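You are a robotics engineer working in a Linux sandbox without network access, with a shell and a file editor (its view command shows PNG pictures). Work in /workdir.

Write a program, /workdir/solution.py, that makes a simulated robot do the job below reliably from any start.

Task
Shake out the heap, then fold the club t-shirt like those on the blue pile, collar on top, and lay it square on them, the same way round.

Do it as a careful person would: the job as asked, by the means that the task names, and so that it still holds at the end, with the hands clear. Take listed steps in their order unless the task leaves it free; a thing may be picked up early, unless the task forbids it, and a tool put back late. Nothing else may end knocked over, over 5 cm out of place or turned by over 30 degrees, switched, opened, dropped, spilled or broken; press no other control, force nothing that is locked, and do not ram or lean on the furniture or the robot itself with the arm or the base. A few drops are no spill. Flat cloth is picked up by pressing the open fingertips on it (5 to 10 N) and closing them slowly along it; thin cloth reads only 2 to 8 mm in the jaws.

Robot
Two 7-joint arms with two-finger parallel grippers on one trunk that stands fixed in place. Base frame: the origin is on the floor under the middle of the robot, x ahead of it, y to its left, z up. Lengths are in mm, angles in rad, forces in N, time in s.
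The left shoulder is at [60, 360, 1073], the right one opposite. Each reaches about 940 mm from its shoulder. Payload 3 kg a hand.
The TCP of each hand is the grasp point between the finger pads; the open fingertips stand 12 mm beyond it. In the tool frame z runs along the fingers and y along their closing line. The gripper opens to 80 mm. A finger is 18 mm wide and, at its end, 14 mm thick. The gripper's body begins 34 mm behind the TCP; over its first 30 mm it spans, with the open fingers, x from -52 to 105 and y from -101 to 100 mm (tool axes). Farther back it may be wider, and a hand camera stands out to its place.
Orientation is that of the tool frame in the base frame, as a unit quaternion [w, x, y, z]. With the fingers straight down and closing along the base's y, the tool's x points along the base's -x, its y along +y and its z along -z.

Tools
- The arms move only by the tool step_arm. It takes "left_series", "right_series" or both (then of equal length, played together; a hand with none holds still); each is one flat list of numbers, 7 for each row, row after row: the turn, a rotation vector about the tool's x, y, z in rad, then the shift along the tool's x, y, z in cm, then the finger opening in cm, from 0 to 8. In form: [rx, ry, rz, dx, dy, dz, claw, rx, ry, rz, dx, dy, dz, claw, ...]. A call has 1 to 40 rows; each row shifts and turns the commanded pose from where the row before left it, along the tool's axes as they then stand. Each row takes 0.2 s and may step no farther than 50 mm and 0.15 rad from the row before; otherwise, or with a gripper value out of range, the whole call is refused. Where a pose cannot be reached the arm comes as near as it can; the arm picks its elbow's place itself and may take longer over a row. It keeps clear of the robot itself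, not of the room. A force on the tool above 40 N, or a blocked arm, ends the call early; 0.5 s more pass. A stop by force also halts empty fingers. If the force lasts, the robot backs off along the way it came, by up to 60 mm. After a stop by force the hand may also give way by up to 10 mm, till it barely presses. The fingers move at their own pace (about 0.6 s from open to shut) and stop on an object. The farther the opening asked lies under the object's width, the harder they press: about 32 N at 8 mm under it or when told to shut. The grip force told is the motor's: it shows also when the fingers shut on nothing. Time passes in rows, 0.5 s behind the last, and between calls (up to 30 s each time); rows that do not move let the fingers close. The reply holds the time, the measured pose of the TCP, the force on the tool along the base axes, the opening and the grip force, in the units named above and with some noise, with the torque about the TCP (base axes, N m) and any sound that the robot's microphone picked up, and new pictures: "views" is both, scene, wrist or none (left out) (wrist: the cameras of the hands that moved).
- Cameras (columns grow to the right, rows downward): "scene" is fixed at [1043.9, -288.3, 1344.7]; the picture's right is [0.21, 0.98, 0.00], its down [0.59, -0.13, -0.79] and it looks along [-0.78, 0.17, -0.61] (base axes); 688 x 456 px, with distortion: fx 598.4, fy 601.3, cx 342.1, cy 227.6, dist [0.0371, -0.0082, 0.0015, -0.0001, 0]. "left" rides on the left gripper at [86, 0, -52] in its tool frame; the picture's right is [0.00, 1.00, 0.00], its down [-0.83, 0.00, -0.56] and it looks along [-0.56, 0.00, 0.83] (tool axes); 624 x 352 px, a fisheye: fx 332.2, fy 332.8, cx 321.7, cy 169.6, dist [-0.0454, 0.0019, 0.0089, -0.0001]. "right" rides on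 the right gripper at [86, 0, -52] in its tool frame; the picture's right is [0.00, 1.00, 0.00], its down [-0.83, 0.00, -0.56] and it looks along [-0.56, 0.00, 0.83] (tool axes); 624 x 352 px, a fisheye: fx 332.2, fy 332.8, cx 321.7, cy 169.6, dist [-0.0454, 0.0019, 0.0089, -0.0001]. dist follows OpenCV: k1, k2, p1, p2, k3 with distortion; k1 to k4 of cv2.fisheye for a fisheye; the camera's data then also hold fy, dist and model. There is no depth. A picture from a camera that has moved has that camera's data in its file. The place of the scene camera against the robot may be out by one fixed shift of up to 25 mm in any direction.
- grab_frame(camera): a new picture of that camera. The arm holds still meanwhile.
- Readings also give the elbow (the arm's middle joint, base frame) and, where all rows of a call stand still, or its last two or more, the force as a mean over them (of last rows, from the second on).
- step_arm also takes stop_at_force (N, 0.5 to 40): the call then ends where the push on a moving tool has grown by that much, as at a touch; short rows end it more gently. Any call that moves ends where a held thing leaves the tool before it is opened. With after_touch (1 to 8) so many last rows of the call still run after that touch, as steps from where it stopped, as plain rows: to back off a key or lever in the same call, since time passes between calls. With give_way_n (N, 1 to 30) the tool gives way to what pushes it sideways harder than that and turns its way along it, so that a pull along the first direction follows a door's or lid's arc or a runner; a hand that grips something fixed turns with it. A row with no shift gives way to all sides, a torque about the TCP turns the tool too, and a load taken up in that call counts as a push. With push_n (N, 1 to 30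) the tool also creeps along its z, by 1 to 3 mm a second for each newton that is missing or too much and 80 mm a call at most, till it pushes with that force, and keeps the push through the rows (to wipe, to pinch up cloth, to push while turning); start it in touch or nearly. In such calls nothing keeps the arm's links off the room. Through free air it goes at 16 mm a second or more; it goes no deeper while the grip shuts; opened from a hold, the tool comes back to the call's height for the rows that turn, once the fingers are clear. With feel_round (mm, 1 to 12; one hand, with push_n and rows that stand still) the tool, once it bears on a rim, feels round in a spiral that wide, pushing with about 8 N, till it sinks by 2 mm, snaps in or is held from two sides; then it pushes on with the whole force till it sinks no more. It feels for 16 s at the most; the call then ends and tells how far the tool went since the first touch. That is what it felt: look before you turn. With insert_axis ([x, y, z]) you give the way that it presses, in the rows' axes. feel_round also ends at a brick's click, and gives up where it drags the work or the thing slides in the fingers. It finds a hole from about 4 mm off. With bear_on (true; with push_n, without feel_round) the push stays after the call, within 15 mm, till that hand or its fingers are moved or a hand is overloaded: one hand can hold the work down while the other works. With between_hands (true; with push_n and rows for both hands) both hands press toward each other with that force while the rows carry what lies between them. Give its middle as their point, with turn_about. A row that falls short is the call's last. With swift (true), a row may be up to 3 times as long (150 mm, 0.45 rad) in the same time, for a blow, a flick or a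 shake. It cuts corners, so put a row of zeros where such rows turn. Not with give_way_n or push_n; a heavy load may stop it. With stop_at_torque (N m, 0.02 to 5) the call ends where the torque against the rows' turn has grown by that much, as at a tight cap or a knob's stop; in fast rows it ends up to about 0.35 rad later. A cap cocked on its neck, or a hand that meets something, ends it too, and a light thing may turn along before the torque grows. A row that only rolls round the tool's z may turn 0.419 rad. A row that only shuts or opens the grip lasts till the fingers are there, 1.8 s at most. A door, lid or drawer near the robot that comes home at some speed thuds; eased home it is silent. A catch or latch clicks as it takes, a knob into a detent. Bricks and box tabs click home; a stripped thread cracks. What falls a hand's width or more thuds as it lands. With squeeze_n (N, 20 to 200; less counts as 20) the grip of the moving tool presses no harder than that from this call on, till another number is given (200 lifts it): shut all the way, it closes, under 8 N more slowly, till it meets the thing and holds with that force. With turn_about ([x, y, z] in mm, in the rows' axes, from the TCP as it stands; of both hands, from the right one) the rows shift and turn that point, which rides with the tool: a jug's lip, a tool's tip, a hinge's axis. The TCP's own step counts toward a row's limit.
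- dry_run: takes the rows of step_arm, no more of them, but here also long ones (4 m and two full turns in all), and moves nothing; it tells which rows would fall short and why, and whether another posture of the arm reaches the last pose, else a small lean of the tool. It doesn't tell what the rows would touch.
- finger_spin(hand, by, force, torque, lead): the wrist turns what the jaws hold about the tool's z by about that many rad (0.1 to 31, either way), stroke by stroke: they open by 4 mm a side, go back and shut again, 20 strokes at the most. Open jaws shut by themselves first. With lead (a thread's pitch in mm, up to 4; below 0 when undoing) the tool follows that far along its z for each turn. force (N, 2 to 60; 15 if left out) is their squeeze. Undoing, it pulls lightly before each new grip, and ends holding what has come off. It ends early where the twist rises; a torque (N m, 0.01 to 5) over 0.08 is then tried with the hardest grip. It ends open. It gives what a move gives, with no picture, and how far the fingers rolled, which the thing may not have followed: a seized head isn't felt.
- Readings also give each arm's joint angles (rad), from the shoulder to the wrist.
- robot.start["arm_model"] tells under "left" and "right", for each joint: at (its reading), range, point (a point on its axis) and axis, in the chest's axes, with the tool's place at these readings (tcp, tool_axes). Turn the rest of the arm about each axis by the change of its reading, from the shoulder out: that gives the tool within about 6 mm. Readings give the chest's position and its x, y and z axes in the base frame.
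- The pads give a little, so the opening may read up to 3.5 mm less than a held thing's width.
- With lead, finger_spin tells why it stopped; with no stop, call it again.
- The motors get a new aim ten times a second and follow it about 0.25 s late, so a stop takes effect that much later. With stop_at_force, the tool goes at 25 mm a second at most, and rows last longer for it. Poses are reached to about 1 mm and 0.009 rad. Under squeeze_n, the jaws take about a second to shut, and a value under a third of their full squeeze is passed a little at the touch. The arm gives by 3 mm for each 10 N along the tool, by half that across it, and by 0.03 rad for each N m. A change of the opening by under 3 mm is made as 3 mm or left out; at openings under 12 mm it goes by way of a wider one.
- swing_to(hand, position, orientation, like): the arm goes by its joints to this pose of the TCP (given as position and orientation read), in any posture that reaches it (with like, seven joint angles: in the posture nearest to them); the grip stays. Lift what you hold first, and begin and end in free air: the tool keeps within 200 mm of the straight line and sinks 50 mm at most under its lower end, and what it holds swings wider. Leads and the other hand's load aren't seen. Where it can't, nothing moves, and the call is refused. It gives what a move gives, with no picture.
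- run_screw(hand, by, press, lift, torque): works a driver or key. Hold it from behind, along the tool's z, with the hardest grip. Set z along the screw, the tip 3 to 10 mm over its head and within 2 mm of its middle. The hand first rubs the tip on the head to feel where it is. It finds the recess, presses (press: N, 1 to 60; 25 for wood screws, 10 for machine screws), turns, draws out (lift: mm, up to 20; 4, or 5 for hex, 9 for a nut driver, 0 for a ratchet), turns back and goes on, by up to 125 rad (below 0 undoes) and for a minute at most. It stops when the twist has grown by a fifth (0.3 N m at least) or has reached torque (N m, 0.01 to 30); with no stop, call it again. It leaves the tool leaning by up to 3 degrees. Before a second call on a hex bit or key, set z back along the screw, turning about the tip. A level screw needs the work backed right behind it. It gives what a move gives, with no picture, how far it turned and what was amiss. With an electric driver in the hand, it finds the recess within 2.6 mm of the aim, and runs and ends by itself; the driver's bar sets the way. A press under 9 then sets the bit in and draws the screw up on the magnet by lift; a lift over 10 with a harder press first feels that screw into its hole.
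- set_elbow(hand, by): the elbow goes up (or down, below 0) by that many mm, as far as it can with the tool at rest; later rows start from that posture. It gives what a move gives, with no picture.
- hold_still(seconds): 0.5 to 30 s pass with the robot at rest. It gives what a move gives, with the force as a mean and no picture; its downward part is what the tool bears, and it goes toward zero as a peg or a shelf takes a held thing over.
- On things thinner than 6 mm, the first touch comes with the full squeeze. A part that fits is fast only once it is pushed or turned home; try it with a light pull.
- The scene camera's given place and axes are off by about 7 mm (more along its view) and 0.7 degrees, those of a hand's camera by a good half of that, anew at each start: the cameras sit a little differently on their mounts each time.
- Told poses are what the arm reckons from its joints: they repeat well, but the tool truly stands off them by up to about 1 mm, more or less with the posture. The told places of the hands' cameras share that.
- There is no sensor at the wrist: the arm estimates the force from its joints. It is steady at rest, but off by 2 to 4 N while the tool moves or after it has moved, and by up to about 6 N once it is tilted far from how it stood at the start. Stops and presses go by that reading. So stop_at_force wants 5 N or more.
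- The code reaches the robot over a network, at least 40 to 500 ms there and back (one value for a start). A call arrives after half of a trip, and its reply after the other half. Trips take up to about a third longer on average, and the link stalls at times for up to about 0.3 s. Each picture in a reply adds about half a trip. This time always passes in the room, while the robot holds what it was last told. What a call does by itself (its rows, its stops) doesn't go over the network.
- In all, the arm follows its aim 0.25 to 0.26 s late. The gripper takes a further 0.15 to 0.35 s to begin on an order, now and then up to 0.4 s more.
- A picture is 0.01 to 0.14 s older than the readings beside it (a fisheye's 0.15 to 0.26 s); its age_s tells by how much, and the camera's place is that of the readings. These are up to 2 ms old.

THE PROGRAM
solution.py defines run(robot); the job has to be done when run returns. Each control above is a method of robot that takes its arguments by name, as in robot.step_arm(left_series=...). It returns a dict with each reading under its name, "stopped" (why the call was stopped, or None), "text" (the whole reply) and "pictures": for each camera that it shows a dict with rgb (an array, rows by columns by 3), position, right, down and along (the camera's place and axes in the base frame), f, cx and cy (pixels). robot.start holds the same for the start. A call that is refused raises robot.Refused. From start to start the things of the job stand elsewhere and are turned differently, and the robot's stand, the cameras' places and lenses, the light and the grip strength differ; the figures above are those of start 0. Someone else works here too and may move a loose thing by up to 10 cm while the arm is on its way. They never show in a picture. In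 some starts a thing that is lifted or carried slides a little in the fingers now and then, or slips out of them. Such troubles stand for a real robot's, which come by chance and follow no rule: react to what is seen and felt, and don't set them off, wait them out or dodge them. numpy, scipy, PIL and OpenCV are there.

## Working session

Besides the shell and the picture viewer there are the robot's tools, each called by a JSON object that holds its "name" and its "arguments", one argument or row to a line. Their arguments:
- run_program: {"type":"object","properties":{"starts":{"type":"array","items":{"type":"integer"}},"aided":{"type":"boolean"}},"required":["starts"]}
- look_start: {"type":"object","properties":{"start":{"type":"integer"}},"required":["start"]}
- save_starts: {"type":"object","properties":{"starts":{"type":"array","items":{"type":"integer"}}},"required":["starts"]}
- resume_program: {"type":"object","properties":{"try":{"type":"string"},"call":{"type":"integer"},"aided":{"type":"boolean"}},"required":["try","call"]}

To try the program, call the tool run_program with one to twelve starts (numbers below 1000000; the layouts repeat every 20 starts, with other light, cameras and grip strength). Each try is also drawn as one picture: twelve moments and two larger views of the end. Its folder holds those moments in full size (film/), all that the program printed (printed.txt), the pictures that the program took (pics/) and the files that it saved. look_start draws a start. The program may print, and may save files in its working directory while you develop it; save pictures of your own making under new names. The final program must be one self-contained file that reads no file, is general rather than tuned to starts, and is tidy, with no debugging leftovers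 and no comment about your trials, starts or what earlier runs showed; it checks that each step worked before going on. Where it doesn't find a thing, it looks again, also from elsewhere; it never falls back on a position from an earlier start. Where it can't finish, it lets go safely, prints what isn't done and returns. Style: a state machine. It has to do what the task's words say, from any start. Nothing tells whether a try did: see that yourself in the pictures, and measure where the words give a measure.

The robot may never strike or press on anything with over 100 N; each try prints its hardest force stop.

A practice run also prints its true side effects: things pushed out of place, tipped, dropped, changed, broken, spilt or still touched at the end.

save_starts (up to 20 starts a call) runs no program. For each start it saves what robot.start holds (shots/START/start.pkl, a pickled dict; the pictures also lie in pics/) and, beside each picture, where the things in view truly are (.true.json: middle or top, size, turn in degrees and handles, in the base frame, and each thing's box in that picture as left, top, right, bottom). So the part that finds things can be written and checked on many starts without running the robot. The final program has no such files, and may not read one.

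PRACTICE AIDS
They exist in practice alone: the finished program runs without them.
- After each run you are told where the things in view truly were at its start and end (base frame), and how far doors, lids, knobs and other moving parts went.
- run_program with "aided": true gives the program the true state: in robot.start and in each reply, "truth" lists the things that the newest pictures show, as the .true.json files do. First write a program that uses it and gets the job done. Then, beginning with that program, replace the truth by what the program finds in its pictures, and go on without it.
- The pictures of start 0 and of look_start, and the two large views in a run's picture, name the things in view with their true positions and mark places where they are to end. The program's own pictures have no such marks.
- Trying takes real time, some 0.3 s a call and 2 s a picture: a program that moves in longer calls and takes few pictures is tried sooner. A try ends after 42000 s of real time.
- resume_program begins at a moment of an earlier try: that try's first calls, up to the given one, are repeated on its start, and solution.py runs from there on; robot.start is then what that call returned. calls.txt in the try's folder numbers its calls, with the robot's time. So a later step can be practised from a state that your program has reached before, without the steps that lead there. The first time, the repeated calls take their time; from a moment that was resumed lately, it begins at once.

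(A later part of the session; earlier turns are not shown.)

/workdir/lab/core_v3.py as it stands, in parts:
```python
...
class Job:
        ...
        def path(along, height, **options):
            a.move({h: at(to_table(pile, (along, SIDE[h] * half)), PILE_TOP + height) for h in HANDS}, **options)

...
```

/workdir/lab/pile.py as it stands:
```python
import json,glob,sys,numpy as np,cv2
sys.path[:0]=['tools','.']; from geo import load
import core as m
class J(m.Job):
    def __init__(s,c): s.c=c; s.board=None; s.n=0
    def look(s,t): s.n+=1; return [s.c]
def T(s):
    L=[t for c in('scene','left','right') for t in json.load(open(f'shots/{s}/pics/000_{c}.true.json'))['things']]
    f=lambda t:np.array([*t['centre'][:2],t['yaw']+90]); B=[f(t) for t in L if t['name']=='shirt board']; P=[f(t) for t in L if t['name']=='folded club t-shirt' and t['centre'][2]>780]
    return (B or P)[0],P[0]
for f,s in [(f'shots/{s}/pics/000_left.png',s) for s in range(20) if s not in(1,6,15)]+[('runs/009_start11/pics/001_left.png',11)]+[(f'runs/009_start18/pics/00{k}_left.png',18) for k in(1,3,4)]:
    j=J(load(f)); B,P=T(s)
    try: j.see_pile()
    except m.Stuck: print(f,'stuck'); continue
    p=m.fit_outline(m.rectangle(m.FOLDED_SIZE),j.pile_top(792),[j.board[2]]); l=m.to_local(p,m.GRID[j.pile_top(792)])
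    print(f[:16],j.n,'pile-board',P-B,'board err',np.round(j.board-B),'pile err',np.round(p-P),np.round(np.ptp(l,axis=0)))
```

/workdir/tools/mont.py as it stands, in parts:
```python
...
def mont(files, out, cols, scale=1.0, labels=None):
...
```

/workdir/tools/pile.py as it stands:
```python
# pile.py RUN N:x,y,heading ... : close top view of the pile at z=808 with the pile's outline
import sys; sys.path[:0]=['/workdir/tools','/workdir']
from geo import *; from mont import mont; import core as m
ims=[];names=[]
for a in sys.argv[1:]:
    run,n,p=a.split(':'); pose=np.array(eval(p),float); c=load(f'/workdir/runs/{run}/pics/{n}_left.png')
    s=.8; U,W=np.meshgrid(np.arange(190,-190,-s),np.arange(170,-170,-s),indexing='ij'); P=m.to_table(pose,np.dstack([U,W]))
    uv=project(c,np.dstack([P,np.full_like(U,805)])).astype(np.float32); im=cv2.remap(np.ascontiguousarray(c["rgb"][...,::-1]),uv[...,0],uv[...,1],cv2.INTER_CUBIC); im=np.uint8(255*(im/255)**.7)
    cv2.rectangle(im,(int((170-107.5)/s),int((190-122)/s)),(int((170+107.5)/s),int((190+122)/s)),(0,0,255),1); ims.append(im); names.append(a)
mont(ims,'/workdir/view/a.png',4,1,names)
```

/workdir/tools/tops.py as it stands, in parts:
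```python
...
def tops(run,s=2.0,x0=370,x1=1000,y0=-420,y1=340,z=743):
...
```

```bash
cd /workdir; grep -v "^ #\|swing" runs/028_start129/printed.txt | cut -c1-170; python3 tools/tops.py runs/028_start129 s=2.2 c=6; cp view/a.png view/b.png
```

```text
== calibrate [{l:[-3,-1,0],r:[0,-1,0]}] -> find_pile t13 r50
  board [644. 135. -25.] []
  board [657. 362.  24.] []
  board [638. 411.  13.] []
== clear_table -> shake_out t38 r129
== shake_out -> take_tip t67 r485
== take_tip -> trail_out t75 r564
== trail_out -> stretch_ends t88 r996
== stretch_ends -> take_tip t90 r1056
== take_tip -> trail_out t101 r1193
== trail_out -> stretch_ends t117 r1526
== stretch_ends -> spread t146 r2466
  fit [ 940. -250.  137.] down share 0.54
  holds [56,sleeve,True,right] [97,shoulder,False,right] [107,shoulder,True,right] [126,sleeve,False,right] [{r:[791,-345],l:[512,-181]}]
== spread -> spread t172 r3301
  fit [ 686. -300.  101.] down share 0.81
  holds [52,shoulder,False,right] [114,shoulder,False,right] [124,shoulder,True,right] [132,shoulder,True,right] [{r:[814,-248],l:[747,137]}]
== spread -> spread t199 r3800
  fit [ 578. -308.   90.] up share 0.78
  check lies_open False [3, 7, 23, 9, -15, 0, 0] (22, 28, 20, 22, 35, 45, 40)
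  holds [13,sleeve,True,right] [58,shoulder,False,right] [68,shoulder,True,right] [83,sleeve,False,right] [{r:[727,-286],l:[814,56]}]
== spread -> spread t229 r4391
  fit [ 688. -284.  101.] up share 0.85
  check lies_open False [8, 37, 5, 9, 4, 15, 11] (22, 28, 20, 22, 35, 45, 40)
  holds [28,shoulder,False,right] [71,sleeve,True,right] [99,shoulder,False,right] [108,shoulder,True,right] [{r:[537,-286],l:[466,98]}]
== spread -> spread t254 r4753
  fit [ 592. -320.   91.] up share 0.82
  check lies_open True [3, 17, 9, 10, -3, 10, 1] (22, 28, 20, 22, 35, 45, 40)
== spread -> fold_first_side t260 r4826
== fold_first_side -> fold_other_side t273 r5083
  fit [ 531. -374.   87.] down share 0.7
  check fold_other_side True [3, -13, -2] (14, 45, 45)
  check fold_other_side True [3, -13, -2, 3, 11, 4, 3] (14, 22, 25, 20, 28, 22, 26)
== fold_other_side -> turn_over t293 r5283
  check turn_over True [1, 15] (24, 34)
== turn_over -> bring_pile t327 r6040
  check bring_pile False [18, 2, -7, 2, -11, -31] (14, 14, 30, 24, 22, 17)
== bring_pile -> spread t335 r6152
  fit [800. -14. 181.] up share 0.41
  check lies_open False [148, 106, 73, 164, -205, 94, 91] (22, 28, 20, 22, 35, 45, 40)
  holds [93,shoulder,False,right] [145,sleeve,True,right] [145,sleeve,False,right] [173,shoulder,True,right] [{r:[796,-171],l:[442,-170]}]
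== spread -> spread t367 r6934
  fit [528. 138. 269.] up share 0.65
  check lies_open False [87, 50, 41, 0, -6, 17, 179] (22, 28, 20, 22, 35, 45, 40)
  holds [104,sleeve,True,left] [122,shoulder,False,left] [139,sleeve,False,left] [148,hem,True,right] [{l:[680,121],r:[749,-228]}]
== spread -> spread t396 r7435
  fit [697. 155. 260.] up share 0.89
  check lies_open False [6, 16, 22, 5, -12, 23, 170] (22, 28, 20, 22, 35, 45, 40)
  holds [102,hem,True,left] [102,hem,True,right] [119,sleeve,True,left] [127,shoulder,False,left] [{l:[831,118],r:[538,146]}]
== spread -> spread t438 r8225
  fit [875. -68. 176.] down share 0.84
  holds [81,sleeve,True,right] [90,shoulder,False,right] [100,shoulder,True,right] [120,hem,True,right] [{r:[833,-214],l:[484,-250]}]
== spread -> spread t481 r9121
  fit [ 651. -294.   90.] up share 0.87
  check lies_open True [7, 20, 7, 4, 3, 17, 0] (22, 28, 20, 22, 35, 45, 40)
== spread -> fold_first_side t485 r9180
== fold_first_side -> fold_other_side t499 r9406
  fit [ 519. -363.   85.] down share 0.71
  check fold_other_side True [2, -10, -1] (14, 45, 45)
  check fold_other_side True [2, -10, -1, 5, 4, 10, 5] (14, 22, 25, 20, 28, 22, 26)
== fold_other_side -> turn_over t519 r9680
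  check turn_over True [1, 22] (24, 34)
== turn_over -> bring_pile t562 r10456
  check bring_pile False [16, 7, 32, -1, 6, -4] (14, 14, 30, 24, 22, 17)
== bring_pile -> spread t572 r10553
  fit [344. 226. 283.] up share 0.49
  check lies_open False [158, 257, 22, 0, 71, 291, -167] (22, 28, 20, 22, 35, 45, 40)
  holds [407,shoulder,False,left] [452,shoulder,True,left] [551,hem,True,left] [551,hem,True,right] [{l:[691,-20],r:[598,-196]}]
== spread -> begin_again t573 r10561
== begin_again -> take_tip t573 r10561
== take_tip -> trail_out t586 r10944
== trail_out -> stretch_ends t599 r11229
== stretch_ends -> take_tip t602 r11296
== take_tip -> trail_out t610 r11405
== trail_out -> stretch_ends t623 r11679
== stretch_ends -> spread t647 r12331
  fit [ 923. -285.  137.] down share 0.61
  holds [56,sleeve,True,right] [91,shoulder,False,right] [101,shoulder,True,right] [126,sleeve,False,right] [{r:[781,-377],l:[492,-208]}]
== spread -> spread t674 r12864
  fit [ 708. -308.  104.] up share 0.8
  check lies_open False [8, 83, 5, 5, 2, 20, 14] (22, 28, 20, 22, 35, 45, 40)
  holds [84,shoulder,False,right] [94,shoulder,True,right] [129,shoulder,False,right] [200,hem,True,left] [{r:[845,-234],l:[749,132]}]
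== spread -> spread t703 r13288
Not done: the shirt could not be folded in time
Not done: the pile was not found
```

```bash
cd /workdir; grep -v "^ #\|swing" runs/028_start138/printed.txt | cut -c1-170; python3 tools/tops.py runs/028_start138 s=2.2 c=6
```

```text
== calibrate [{l:[1,-6,0],r:[1,0,0]}] -> find_pile t12 r48
  board [647. 226.  13.] []
  board [608. 394.  13.] []
== clear_table -> shake_out t25 r98
== shake_out -> take_tip t53 r476
== take_tip -> trail_out t61 r548
== trail_out -> stretch_ends t73 r966
== stretch_ends -> take_tip t75 r1026
== take_tip -> trail_out t93 r1342
== trail_out -> stretch_ends t105 r1589
== stretch_ends -> spread t130 r2358
  fit [ 693. -224.   31.] down share 0.26
  holds [89,hem,True,left] [89,hem,True,right] [170,sleeve,True,right] [240,sleeve,False,right] [{l:[637,-86],r:[778,-324]}]
== spread -> begin_again t134 r2476
== begin_again -> take_tip t134 r2477
== take_tip -> trail_out t142 r2662
== trail_out -> stretch_ends t154 r3175
== stretch_ends -> spread t178 r3796
  fit [ 917. -338.  128.] down share 0.5
  holds [89,sleeve,True,right] [124,shoulder,False,right] [134,shoulder,True,right] [159,sleeve,False,right] [{r:[784,-353],l:[510,-207]}]
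== spread -> spread t209 r4446
  fit [ 658. -337.   97.] up share 0.75
  check lies_open False [37, 79, 5, 9, 5, 8, 7] (22, 28, 20, 22, 35, 45, 40)
  holds [102,shoulder,False,right] [144,shoulder,False,right] [154,shoulder,True,right] [182,shoulder,True,right] [{r:[582,-306],l:[469,62]}]
== spread -> spread t241 r5015
  fit [ 602. -325.   91.] up share 0.87
  check lies_open True [9, 5, 11, 2, -4, 22, 1] (22, 28, 20, 22, 35, 45, 40)
== spread -> fold_first_side t247 r5067
== fold_first_side -> fold_other_side t263 r5250
  fit [ 530. -367.   87.] down share 0.71
  check fold_other_side True [4, -12, -11] (14, 45, 45)
  check fold_other_side True [4, -12, -11, 6, 2, 6, 9] (14, 22, 25, 20, 28, 22, 26)
== fold_other_side -> turn_over t282 r5500
  check turn_over True [-1, 16] (24, 34)
== turn_over -> bring_pile t319 r6320
  check bring_pile False [18, 21, -24, 47, -9, -2] (14, 14, 30, 24, 22, 17)
== bring_pile -> spread t328 r6456
  fit [ 353. -193.    2.] up share 0.48
  check lies_open False [139, 97, 20, 104, 27, 71, -88] (22, 28, 20, 22, 35, 45, 40)
  holds [106,shoulder,False,right] [186,shoulder,True,right] [192,shoulder,False,left] [198,sleeve,True,right] [{r:[442,-50],l:[777,-36]}]
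== spread -> spread t354 r7139
  fit [ 517. -356.   85.] up share 0.69
  check lies_open True [22, 27, 2, 5, 3, 20, -5] (22, 28, 20, 22, 35, 45, 40)
== spread -> fold_first_side t361 r7218
== fold_first_side -> fold_other_side t378 r7510
  fit [ 567. -358.   91.] down share 0.74
  check fold_other_side True [4, 21, -6] (14, 45, 45)
  check fold_other_side True [4, 21, -6, 6, 3, 14, 2] (14, 22, 25, 20, 28, 22, 26)
== fold_other_side -> turn_over t395 r7742
  check turn_over True [10, 16] (24, 34)
== turn_over -> bring_pile t431 r8627
== bring_pile -> spread t438 r8731
  fit [612. -21. 182.] down share 0.35
  holds [215,sleeve,True,right] [285,sleeve,False,right] [292,shoulder,False,right] [299,sleeve,True,left] [{r:[666,-163],l:[442,-179]}]
== spread -> begin_again t439 r8737
== begin_again -> take_tip t439 r8737
== take_tip -> trail_out t451 r8942
== trail_out -> stretch_ends t463 r9198
== stretch_ends -> take_tip t466 r9270
== take_tip -> trail_out t479 r9460
== trail_out -> stretch_ends t492 r9698
== stretch_ends -> spread t516 r10217
  fit [ 927. -241.  141.] down share 0.62
  holds [42,sleeve,True,right] [81,shoulder,False,right] [91,shoulder,True,right] [112,sleeve,False,right] [{r:[805,-333],l:[492,-204]}]
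== spread -> spread t546 r11014
  fit [ 683. -306.  101.] up share 0.84
  check lies_open False [15, 48, 6, 3, 0, 17, 11] (22, 28, 20, 22, 35, 45, 40)
  holds [59,shoulder,False,right] [88,shoulder,False,right] [98,shoulder,True,right] [139,shoulder,True,right] [{r:[554,-297],l:[465,79]}]
== spread -> spread t573 r11516
  fit [ 611. -321.   92.] up share 0.87
  check lies_open True [3, 4, 11, 7, -7, 20, 2] (22, 28, 20, 22, 35, 45, 40)
== spread -> fold_first_side t578 r11557
== fold_first_side -> fold_other_side t591 r11842
  fit [ 531. -368.   86.] down share 0.71
  check fold_other_side True [3, -11, -1] (14, 45, 45)
  check fold_other_side True [3, -11, -1, 4, 6, 7, 4] (14, 22, 25, 20, 28, 22, 26)
== fold_other_side -> turn_over t608 r12114
  check turn_over True [0, 15] (24, 34)
== turn_over -> bring_pile t642 r12792
  check bring_pile True [3, 2, 24, -5, 15, -5] (14, 14, 30, 24, 22, 17)
  board [609. 396.  13.] []
  board [620. 261.  -4.] []
== bring_pile -> take_strip t670 r12954
== take_strip -> lay_on_pile t680 r13130
== lay_on_pile -> check_result t690 r13360
  check check_result False [8, 28, -8, 9, 3] (21, 21, 22, 22, 12)
== check_result -> take_back t697 r13453
  board [622. 261.  -4.] []
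== take_back -> clear_table t722 r13859
Not done: the shirt could not be folded in time
  board [637. 260.  -1.] []
  board [637. 227.   6.] []
  check return_pile True [0, 0, 1] (1.6, 1.6, 2)
== return_pile -> None t745 r13923
```

View /workdir/view/b.png

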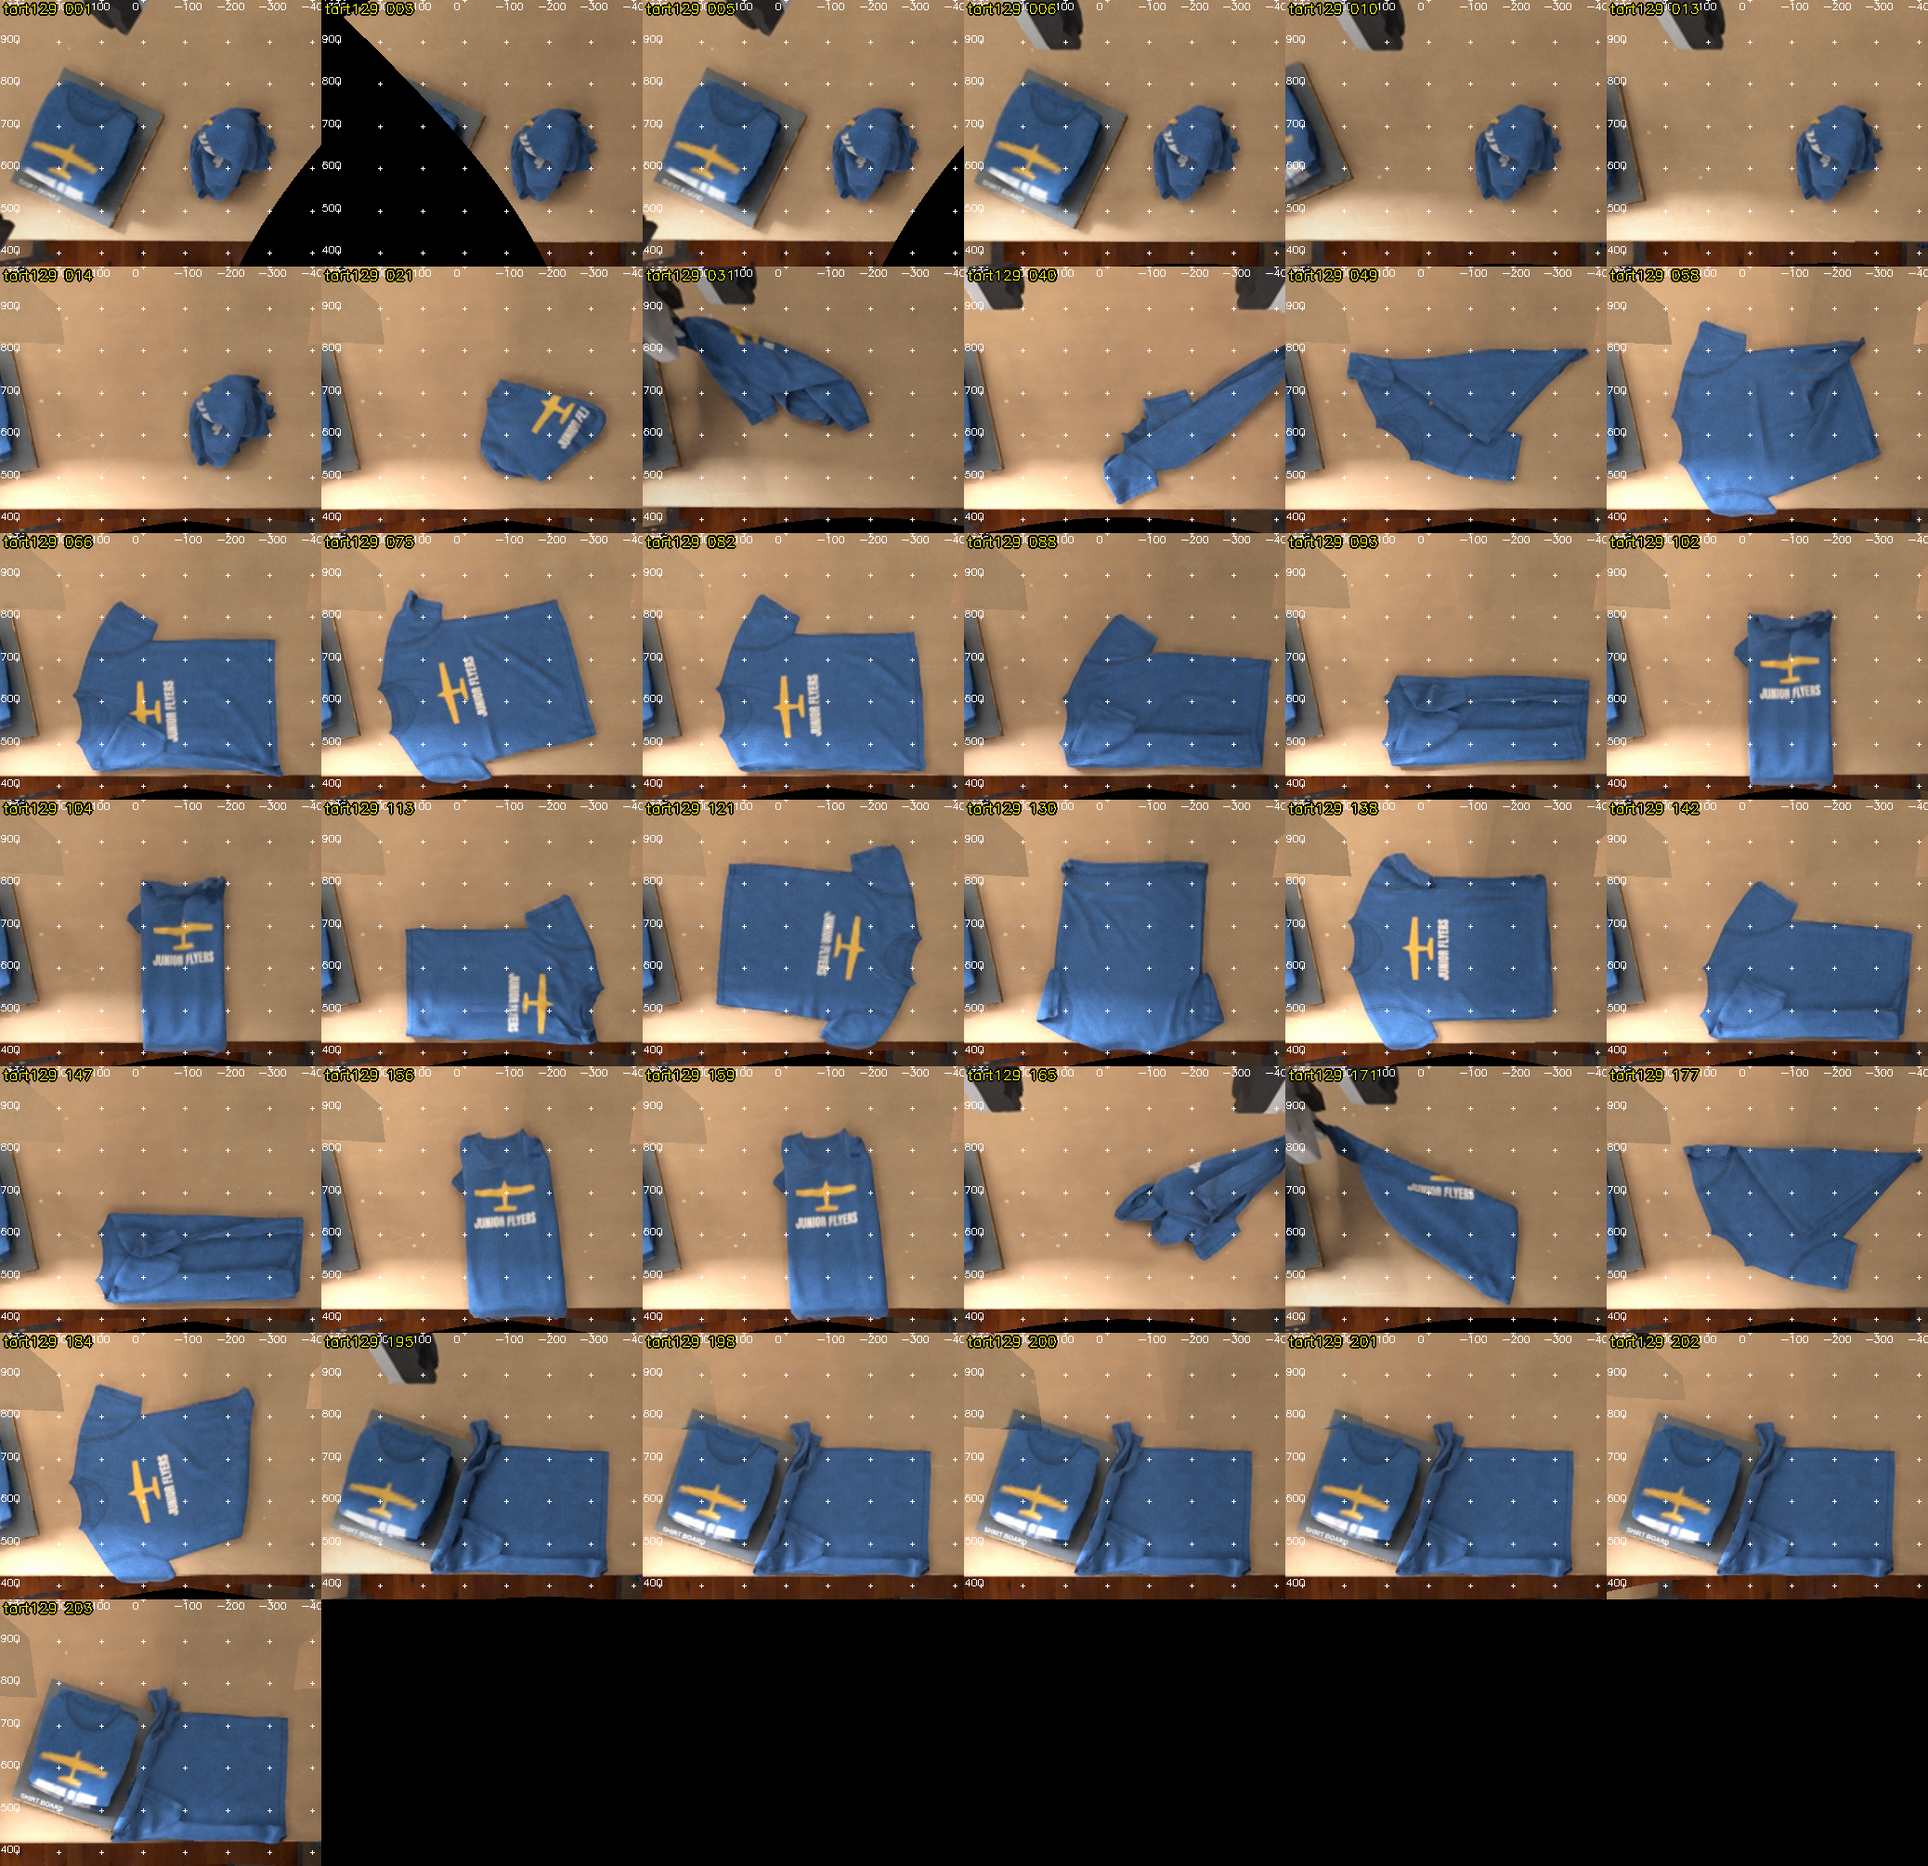

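View /workdir/view/a.png

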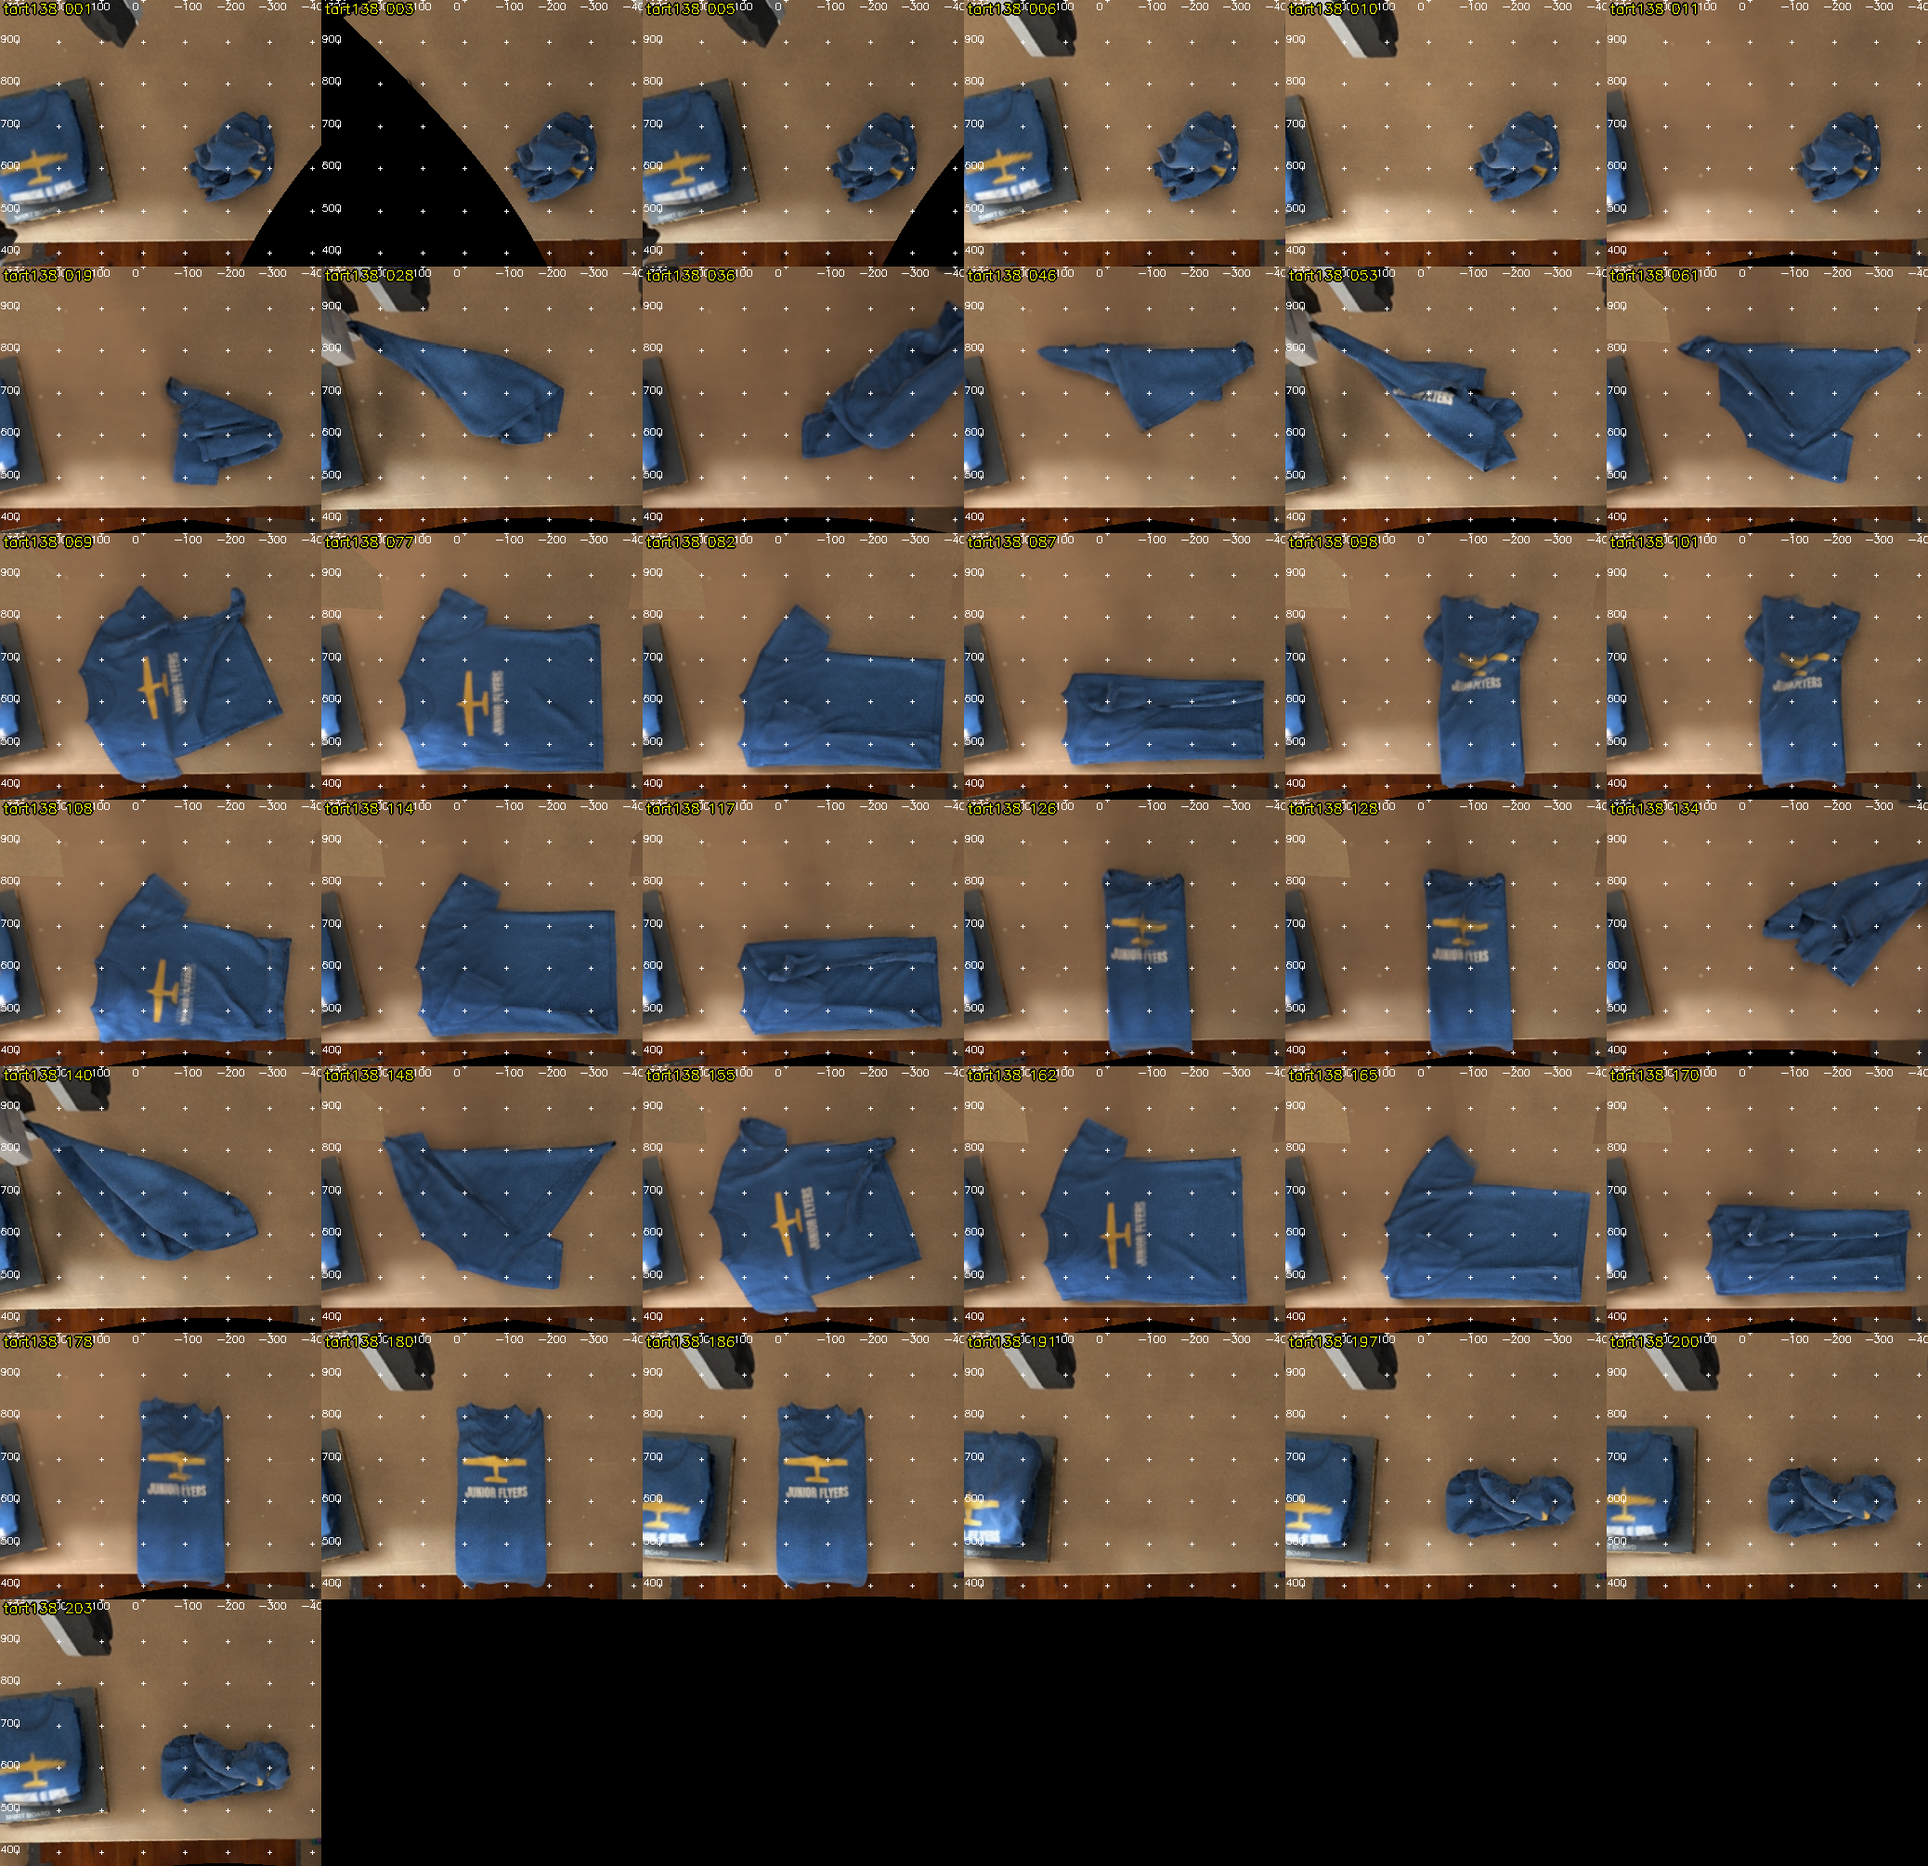

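{"name": "save_starts", "arguments": {
  "starts": [0]
}}

```text
shots/0: start.pkl, pics/000_scene.true.json, pics/000_right.true.json, pics/000_left.true.json
```

```bash
cd /workdir; cp core.py solution.py; for r in 028_start129 028_start138; do echo $r; grep -B14 "== turn_over" runs/$r/printed.txt | grep "pinch\|put_d\|turn_over n" | cut -c1-150; done; cat > lab/z.py <<'E'
import sys; sys.path[:0]=['/workdir/tools','/workdir']
import geo, tops as T_, numpy as np; from mont import mont
E={'129':{'left':(-3,-1),'right':(0,-1)},'138':{'left':(1,-6),'right':(1,0)},'121':{'left':(-.6,-1.2),'right':(-.6,6.9)}}
def load(f):
    c=geo.load(f); k=f.split('/pics')[0][-3:]
    if k in E: c['position']=np.array(c['position'])-np.r_[E[k]['left' if 'left' in f else 'right'],0]
    return c
T_.load=load
T=[]
for r,ns in (('028_start129',('093','102','147','156')),('028_start138',('087','098','117','126','170','178')),('026_start121',('178','187'))):
    A=T_.tops('runs/'+r,1.0,420,880,-280,140)
    T+=[(r[-3:]+' '+n,np.uint8(255*(im/255)**.65)) for n,im in A if n in ns]
mont([t[1] for t in T],'view/b.png',4,1.15,[t[0] for t in T])
E
python3 lab/z.py; python3 tools/pile.py 028_start138:191:620,261,-4 025_start42:108:599,289,0
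```

```text
028_start129
 #64 pinch n18 290+6.6 l[777,-23,776]e1 g3.4 q0.3,-0.4,0.6 r[681,-360,774]e2 g3.1 q0.0,-0.0,0.6 
 #65 put_down n8 293+0.8 l[614,-12,772]e2 g3.4 q0.4,-0.4,0.7 r[636,-358,772]e2 g3.1 q0.0,-0.0,0.5 
 #67 pinch n32 310+6.6 l[641,70,774]e1 g3.8 q0.5,-0.6,0.7 r[478,69,776]e1 g4.0 q-0.4,-0.9,0.2 
 #68 turn_over n14 314+1.0 l[642,-57,1240]e1 g3.8 q0.7,-0.4,1.5 r[478,-56,1240]e1 g4.0 q-0.2,-0.6,0.9 
 #70 turn_over n12 319+0.8 l[520,-2,1239]e1 g3.4 q0.6,0.2,1.3 r[520,-167,1240]e1 g3.6 q-0.6,-0.0,1.4 
 #72 put_down n22 327+0.9 l[780,-3,766]e2 g3.4 q0.2,-0.3,0.3 r[778,-168,766]e2 g3.6 q0.1,0.1,0.2 
 #108 pinch n17 516+6.7 l[781,-19,776]e1 g4.3 q0.2,-0.3,0.6 r[667,-354,773]e3 g3.2 q0.0,-0.1,0.5 
 #109 put_down n11 519+1.6 l[592,-4,771]e1 g4.3 q0.3,-0.3,0.6 r[625,-351,772]e3 g3.2 q0.0,-0.0,0.4 
 #111 pinch n32 537+6.5 l[632,73,773]e1 g2.5 q0.4,-0.4,0.6 r[464,76,779]e4 g4.5 q-0.3,-1.0,0.2 
 #112 pinch n20 545+3.5 l[632,73,774]e1 g5.6 q0.4,-0.5,0.6 r[464,76,779]e4 g4.5 q-0.3,-1.0,0.2 
 #113 turn_over n14 548+1.1 l[629,-57,1239]e2 g5.4 q0.6,-0.3,1.5 r[463,-56,1242]e2 g4.5 q-0.2,-0.6,1.0 
 #115 turn_over n13 555+1.6 l[519,-2,1240]e1 g5.2 q0.4,0.2,1.3 r[520,-167,1241]e1 g4.3 q-0.6,-0.0,1.4 
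 #117 put_down n22 562+1.1 l[779,-4,766]e2 g5.2 q0.2,-0.1,0.3 r[777,-168,764]e2 g4.3 q0.0,0.1,0.2 
028_start138
 #59 pinch n17 279+6.4 l[781,-10,776]e2 g3.7 q0.2,-0.3,0.7 r[679,-358,773]e3 g4.7 q-0.0,0.1,0.5 
 #60 put_down n11 282+0.7 l[605,-2,773]e2 g3.7 q0.2,-0.3,0.6 r[632,-355,771]e3 g4.7 q-0.0,0.1,0.4 
 #63 pinch n32 297+2.1 l[635,76,774]e1 g2.5 q0.3,-0.4,0.6 r[474,75,775]e2 g4.7 q-0.4,-1.1,0.2 
 #64 pinch n20 304+3.0 l[635,75,773]e2 g5.6 q0.3,-0.4,0.6 r[474,75,776]e2 g4.7 q-0.3,-1.1,0.2 
 #65 turn_over n14 307+0.8 l[630,-49,1241]e2 g5.6 q0.5,-0.2,1.5 r[468,-48,1239]e2 g4.7 q-0.2,-0.6,1.0 
 #67 turn_over n12 312+0.7 l[519,-4,1240]e1 g5.6 q0.4,0.2,1.3 r[520,-167,1240]e1 g4.7 q-0.6,-0.0,1.4 
 #69 put_down n22 319+0.7 l[778,-6,766]e3 g5.3 q0.1,-0.0,0.3 r[778,-164,765]e2 g4.7 q0.1,0.1,0.2 
 #84 pinch n16 392+6.9 l[789,8,775]e1 g3.7 q0.2,-0.3,0.7 r[717,-336,774]e1 g3.7 q-0.0,0.0,0.6 
 #85 put_down n11 395+0.6 l[597,-1,771]e2 g3.7 q0.3,-0.3,0.6 r[638,-339,772]e1 g3.7 q-0.0,0.0,0.5 
 #87 pinch n32 413+6.3 l[629,80,773]e3 g6.5 q0.4,-0.5,0.6 r[466,75,774]e3 g5.3 q-0.4,-0.9,0.1 
 #88 turn_over n14 417+1.4 l[638,-49,1240]e1 g6.5 q0.6,-0.3,1.5 r[472,-53,1238]e2 g5.3 q-0.3,-0.6,1.0 
 #90 turn_over n12 423+1.5 l[519,-3,1239]e1 g6.2 q0.5,0.2,1.3 r[520,-168,1240]e1 g5.3 q-0.6,-0.0,1.4 
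 #92 put_down n22 431+1.4 l[778,-4,766]e3 g6.2 q0.2,-0.1,0.3 r[776,-167,765]e3 g4.3 q0.0,0.1,0.2 
 #129 pinch n18 604+3.3 l[780,-16,776]e2 g3.7 q0.3,-0.4,0.6 r[684,-362,775]e3 g4.7 q0.0,-0.1,0.5 
 #130 put_down n11 608+1.5 l[611,-5,772]e2 g3.7 q0.4,-0.4,0.7 r[638,-359,773]e2 g4.7 q0.0,-0.1,0.4 
 #132 pinch n33 626+6.5 l[637,71,773]e3 g4.7 q0.5,-0.6,0.7 r[483,74,776]e2 g3.7 q-0.5,-0.9,0.1 
 #133 turn_over n14 629+0.6 l[644,-59,1240]e1 g4.7 q0.7,-0.4,1.5 r[484,-57,1240]e1 g3.7 q-0.4,-0.8,1.0 
 #135 turn_over n13 634+0.9 l[519,-5,1239]e2 g4.7 q0.6,0.2,1.3 r[519,-165,1240]e1 g3.4 q-0.7,-0.0,1.4 
 #137 put_down n22 642+0.7 l[776,-8,765]e3 g4.7 q0.2,-0.2,0.3 r[777,-164,765]e1 g3.4 q0.0,0.1,0.2 
```

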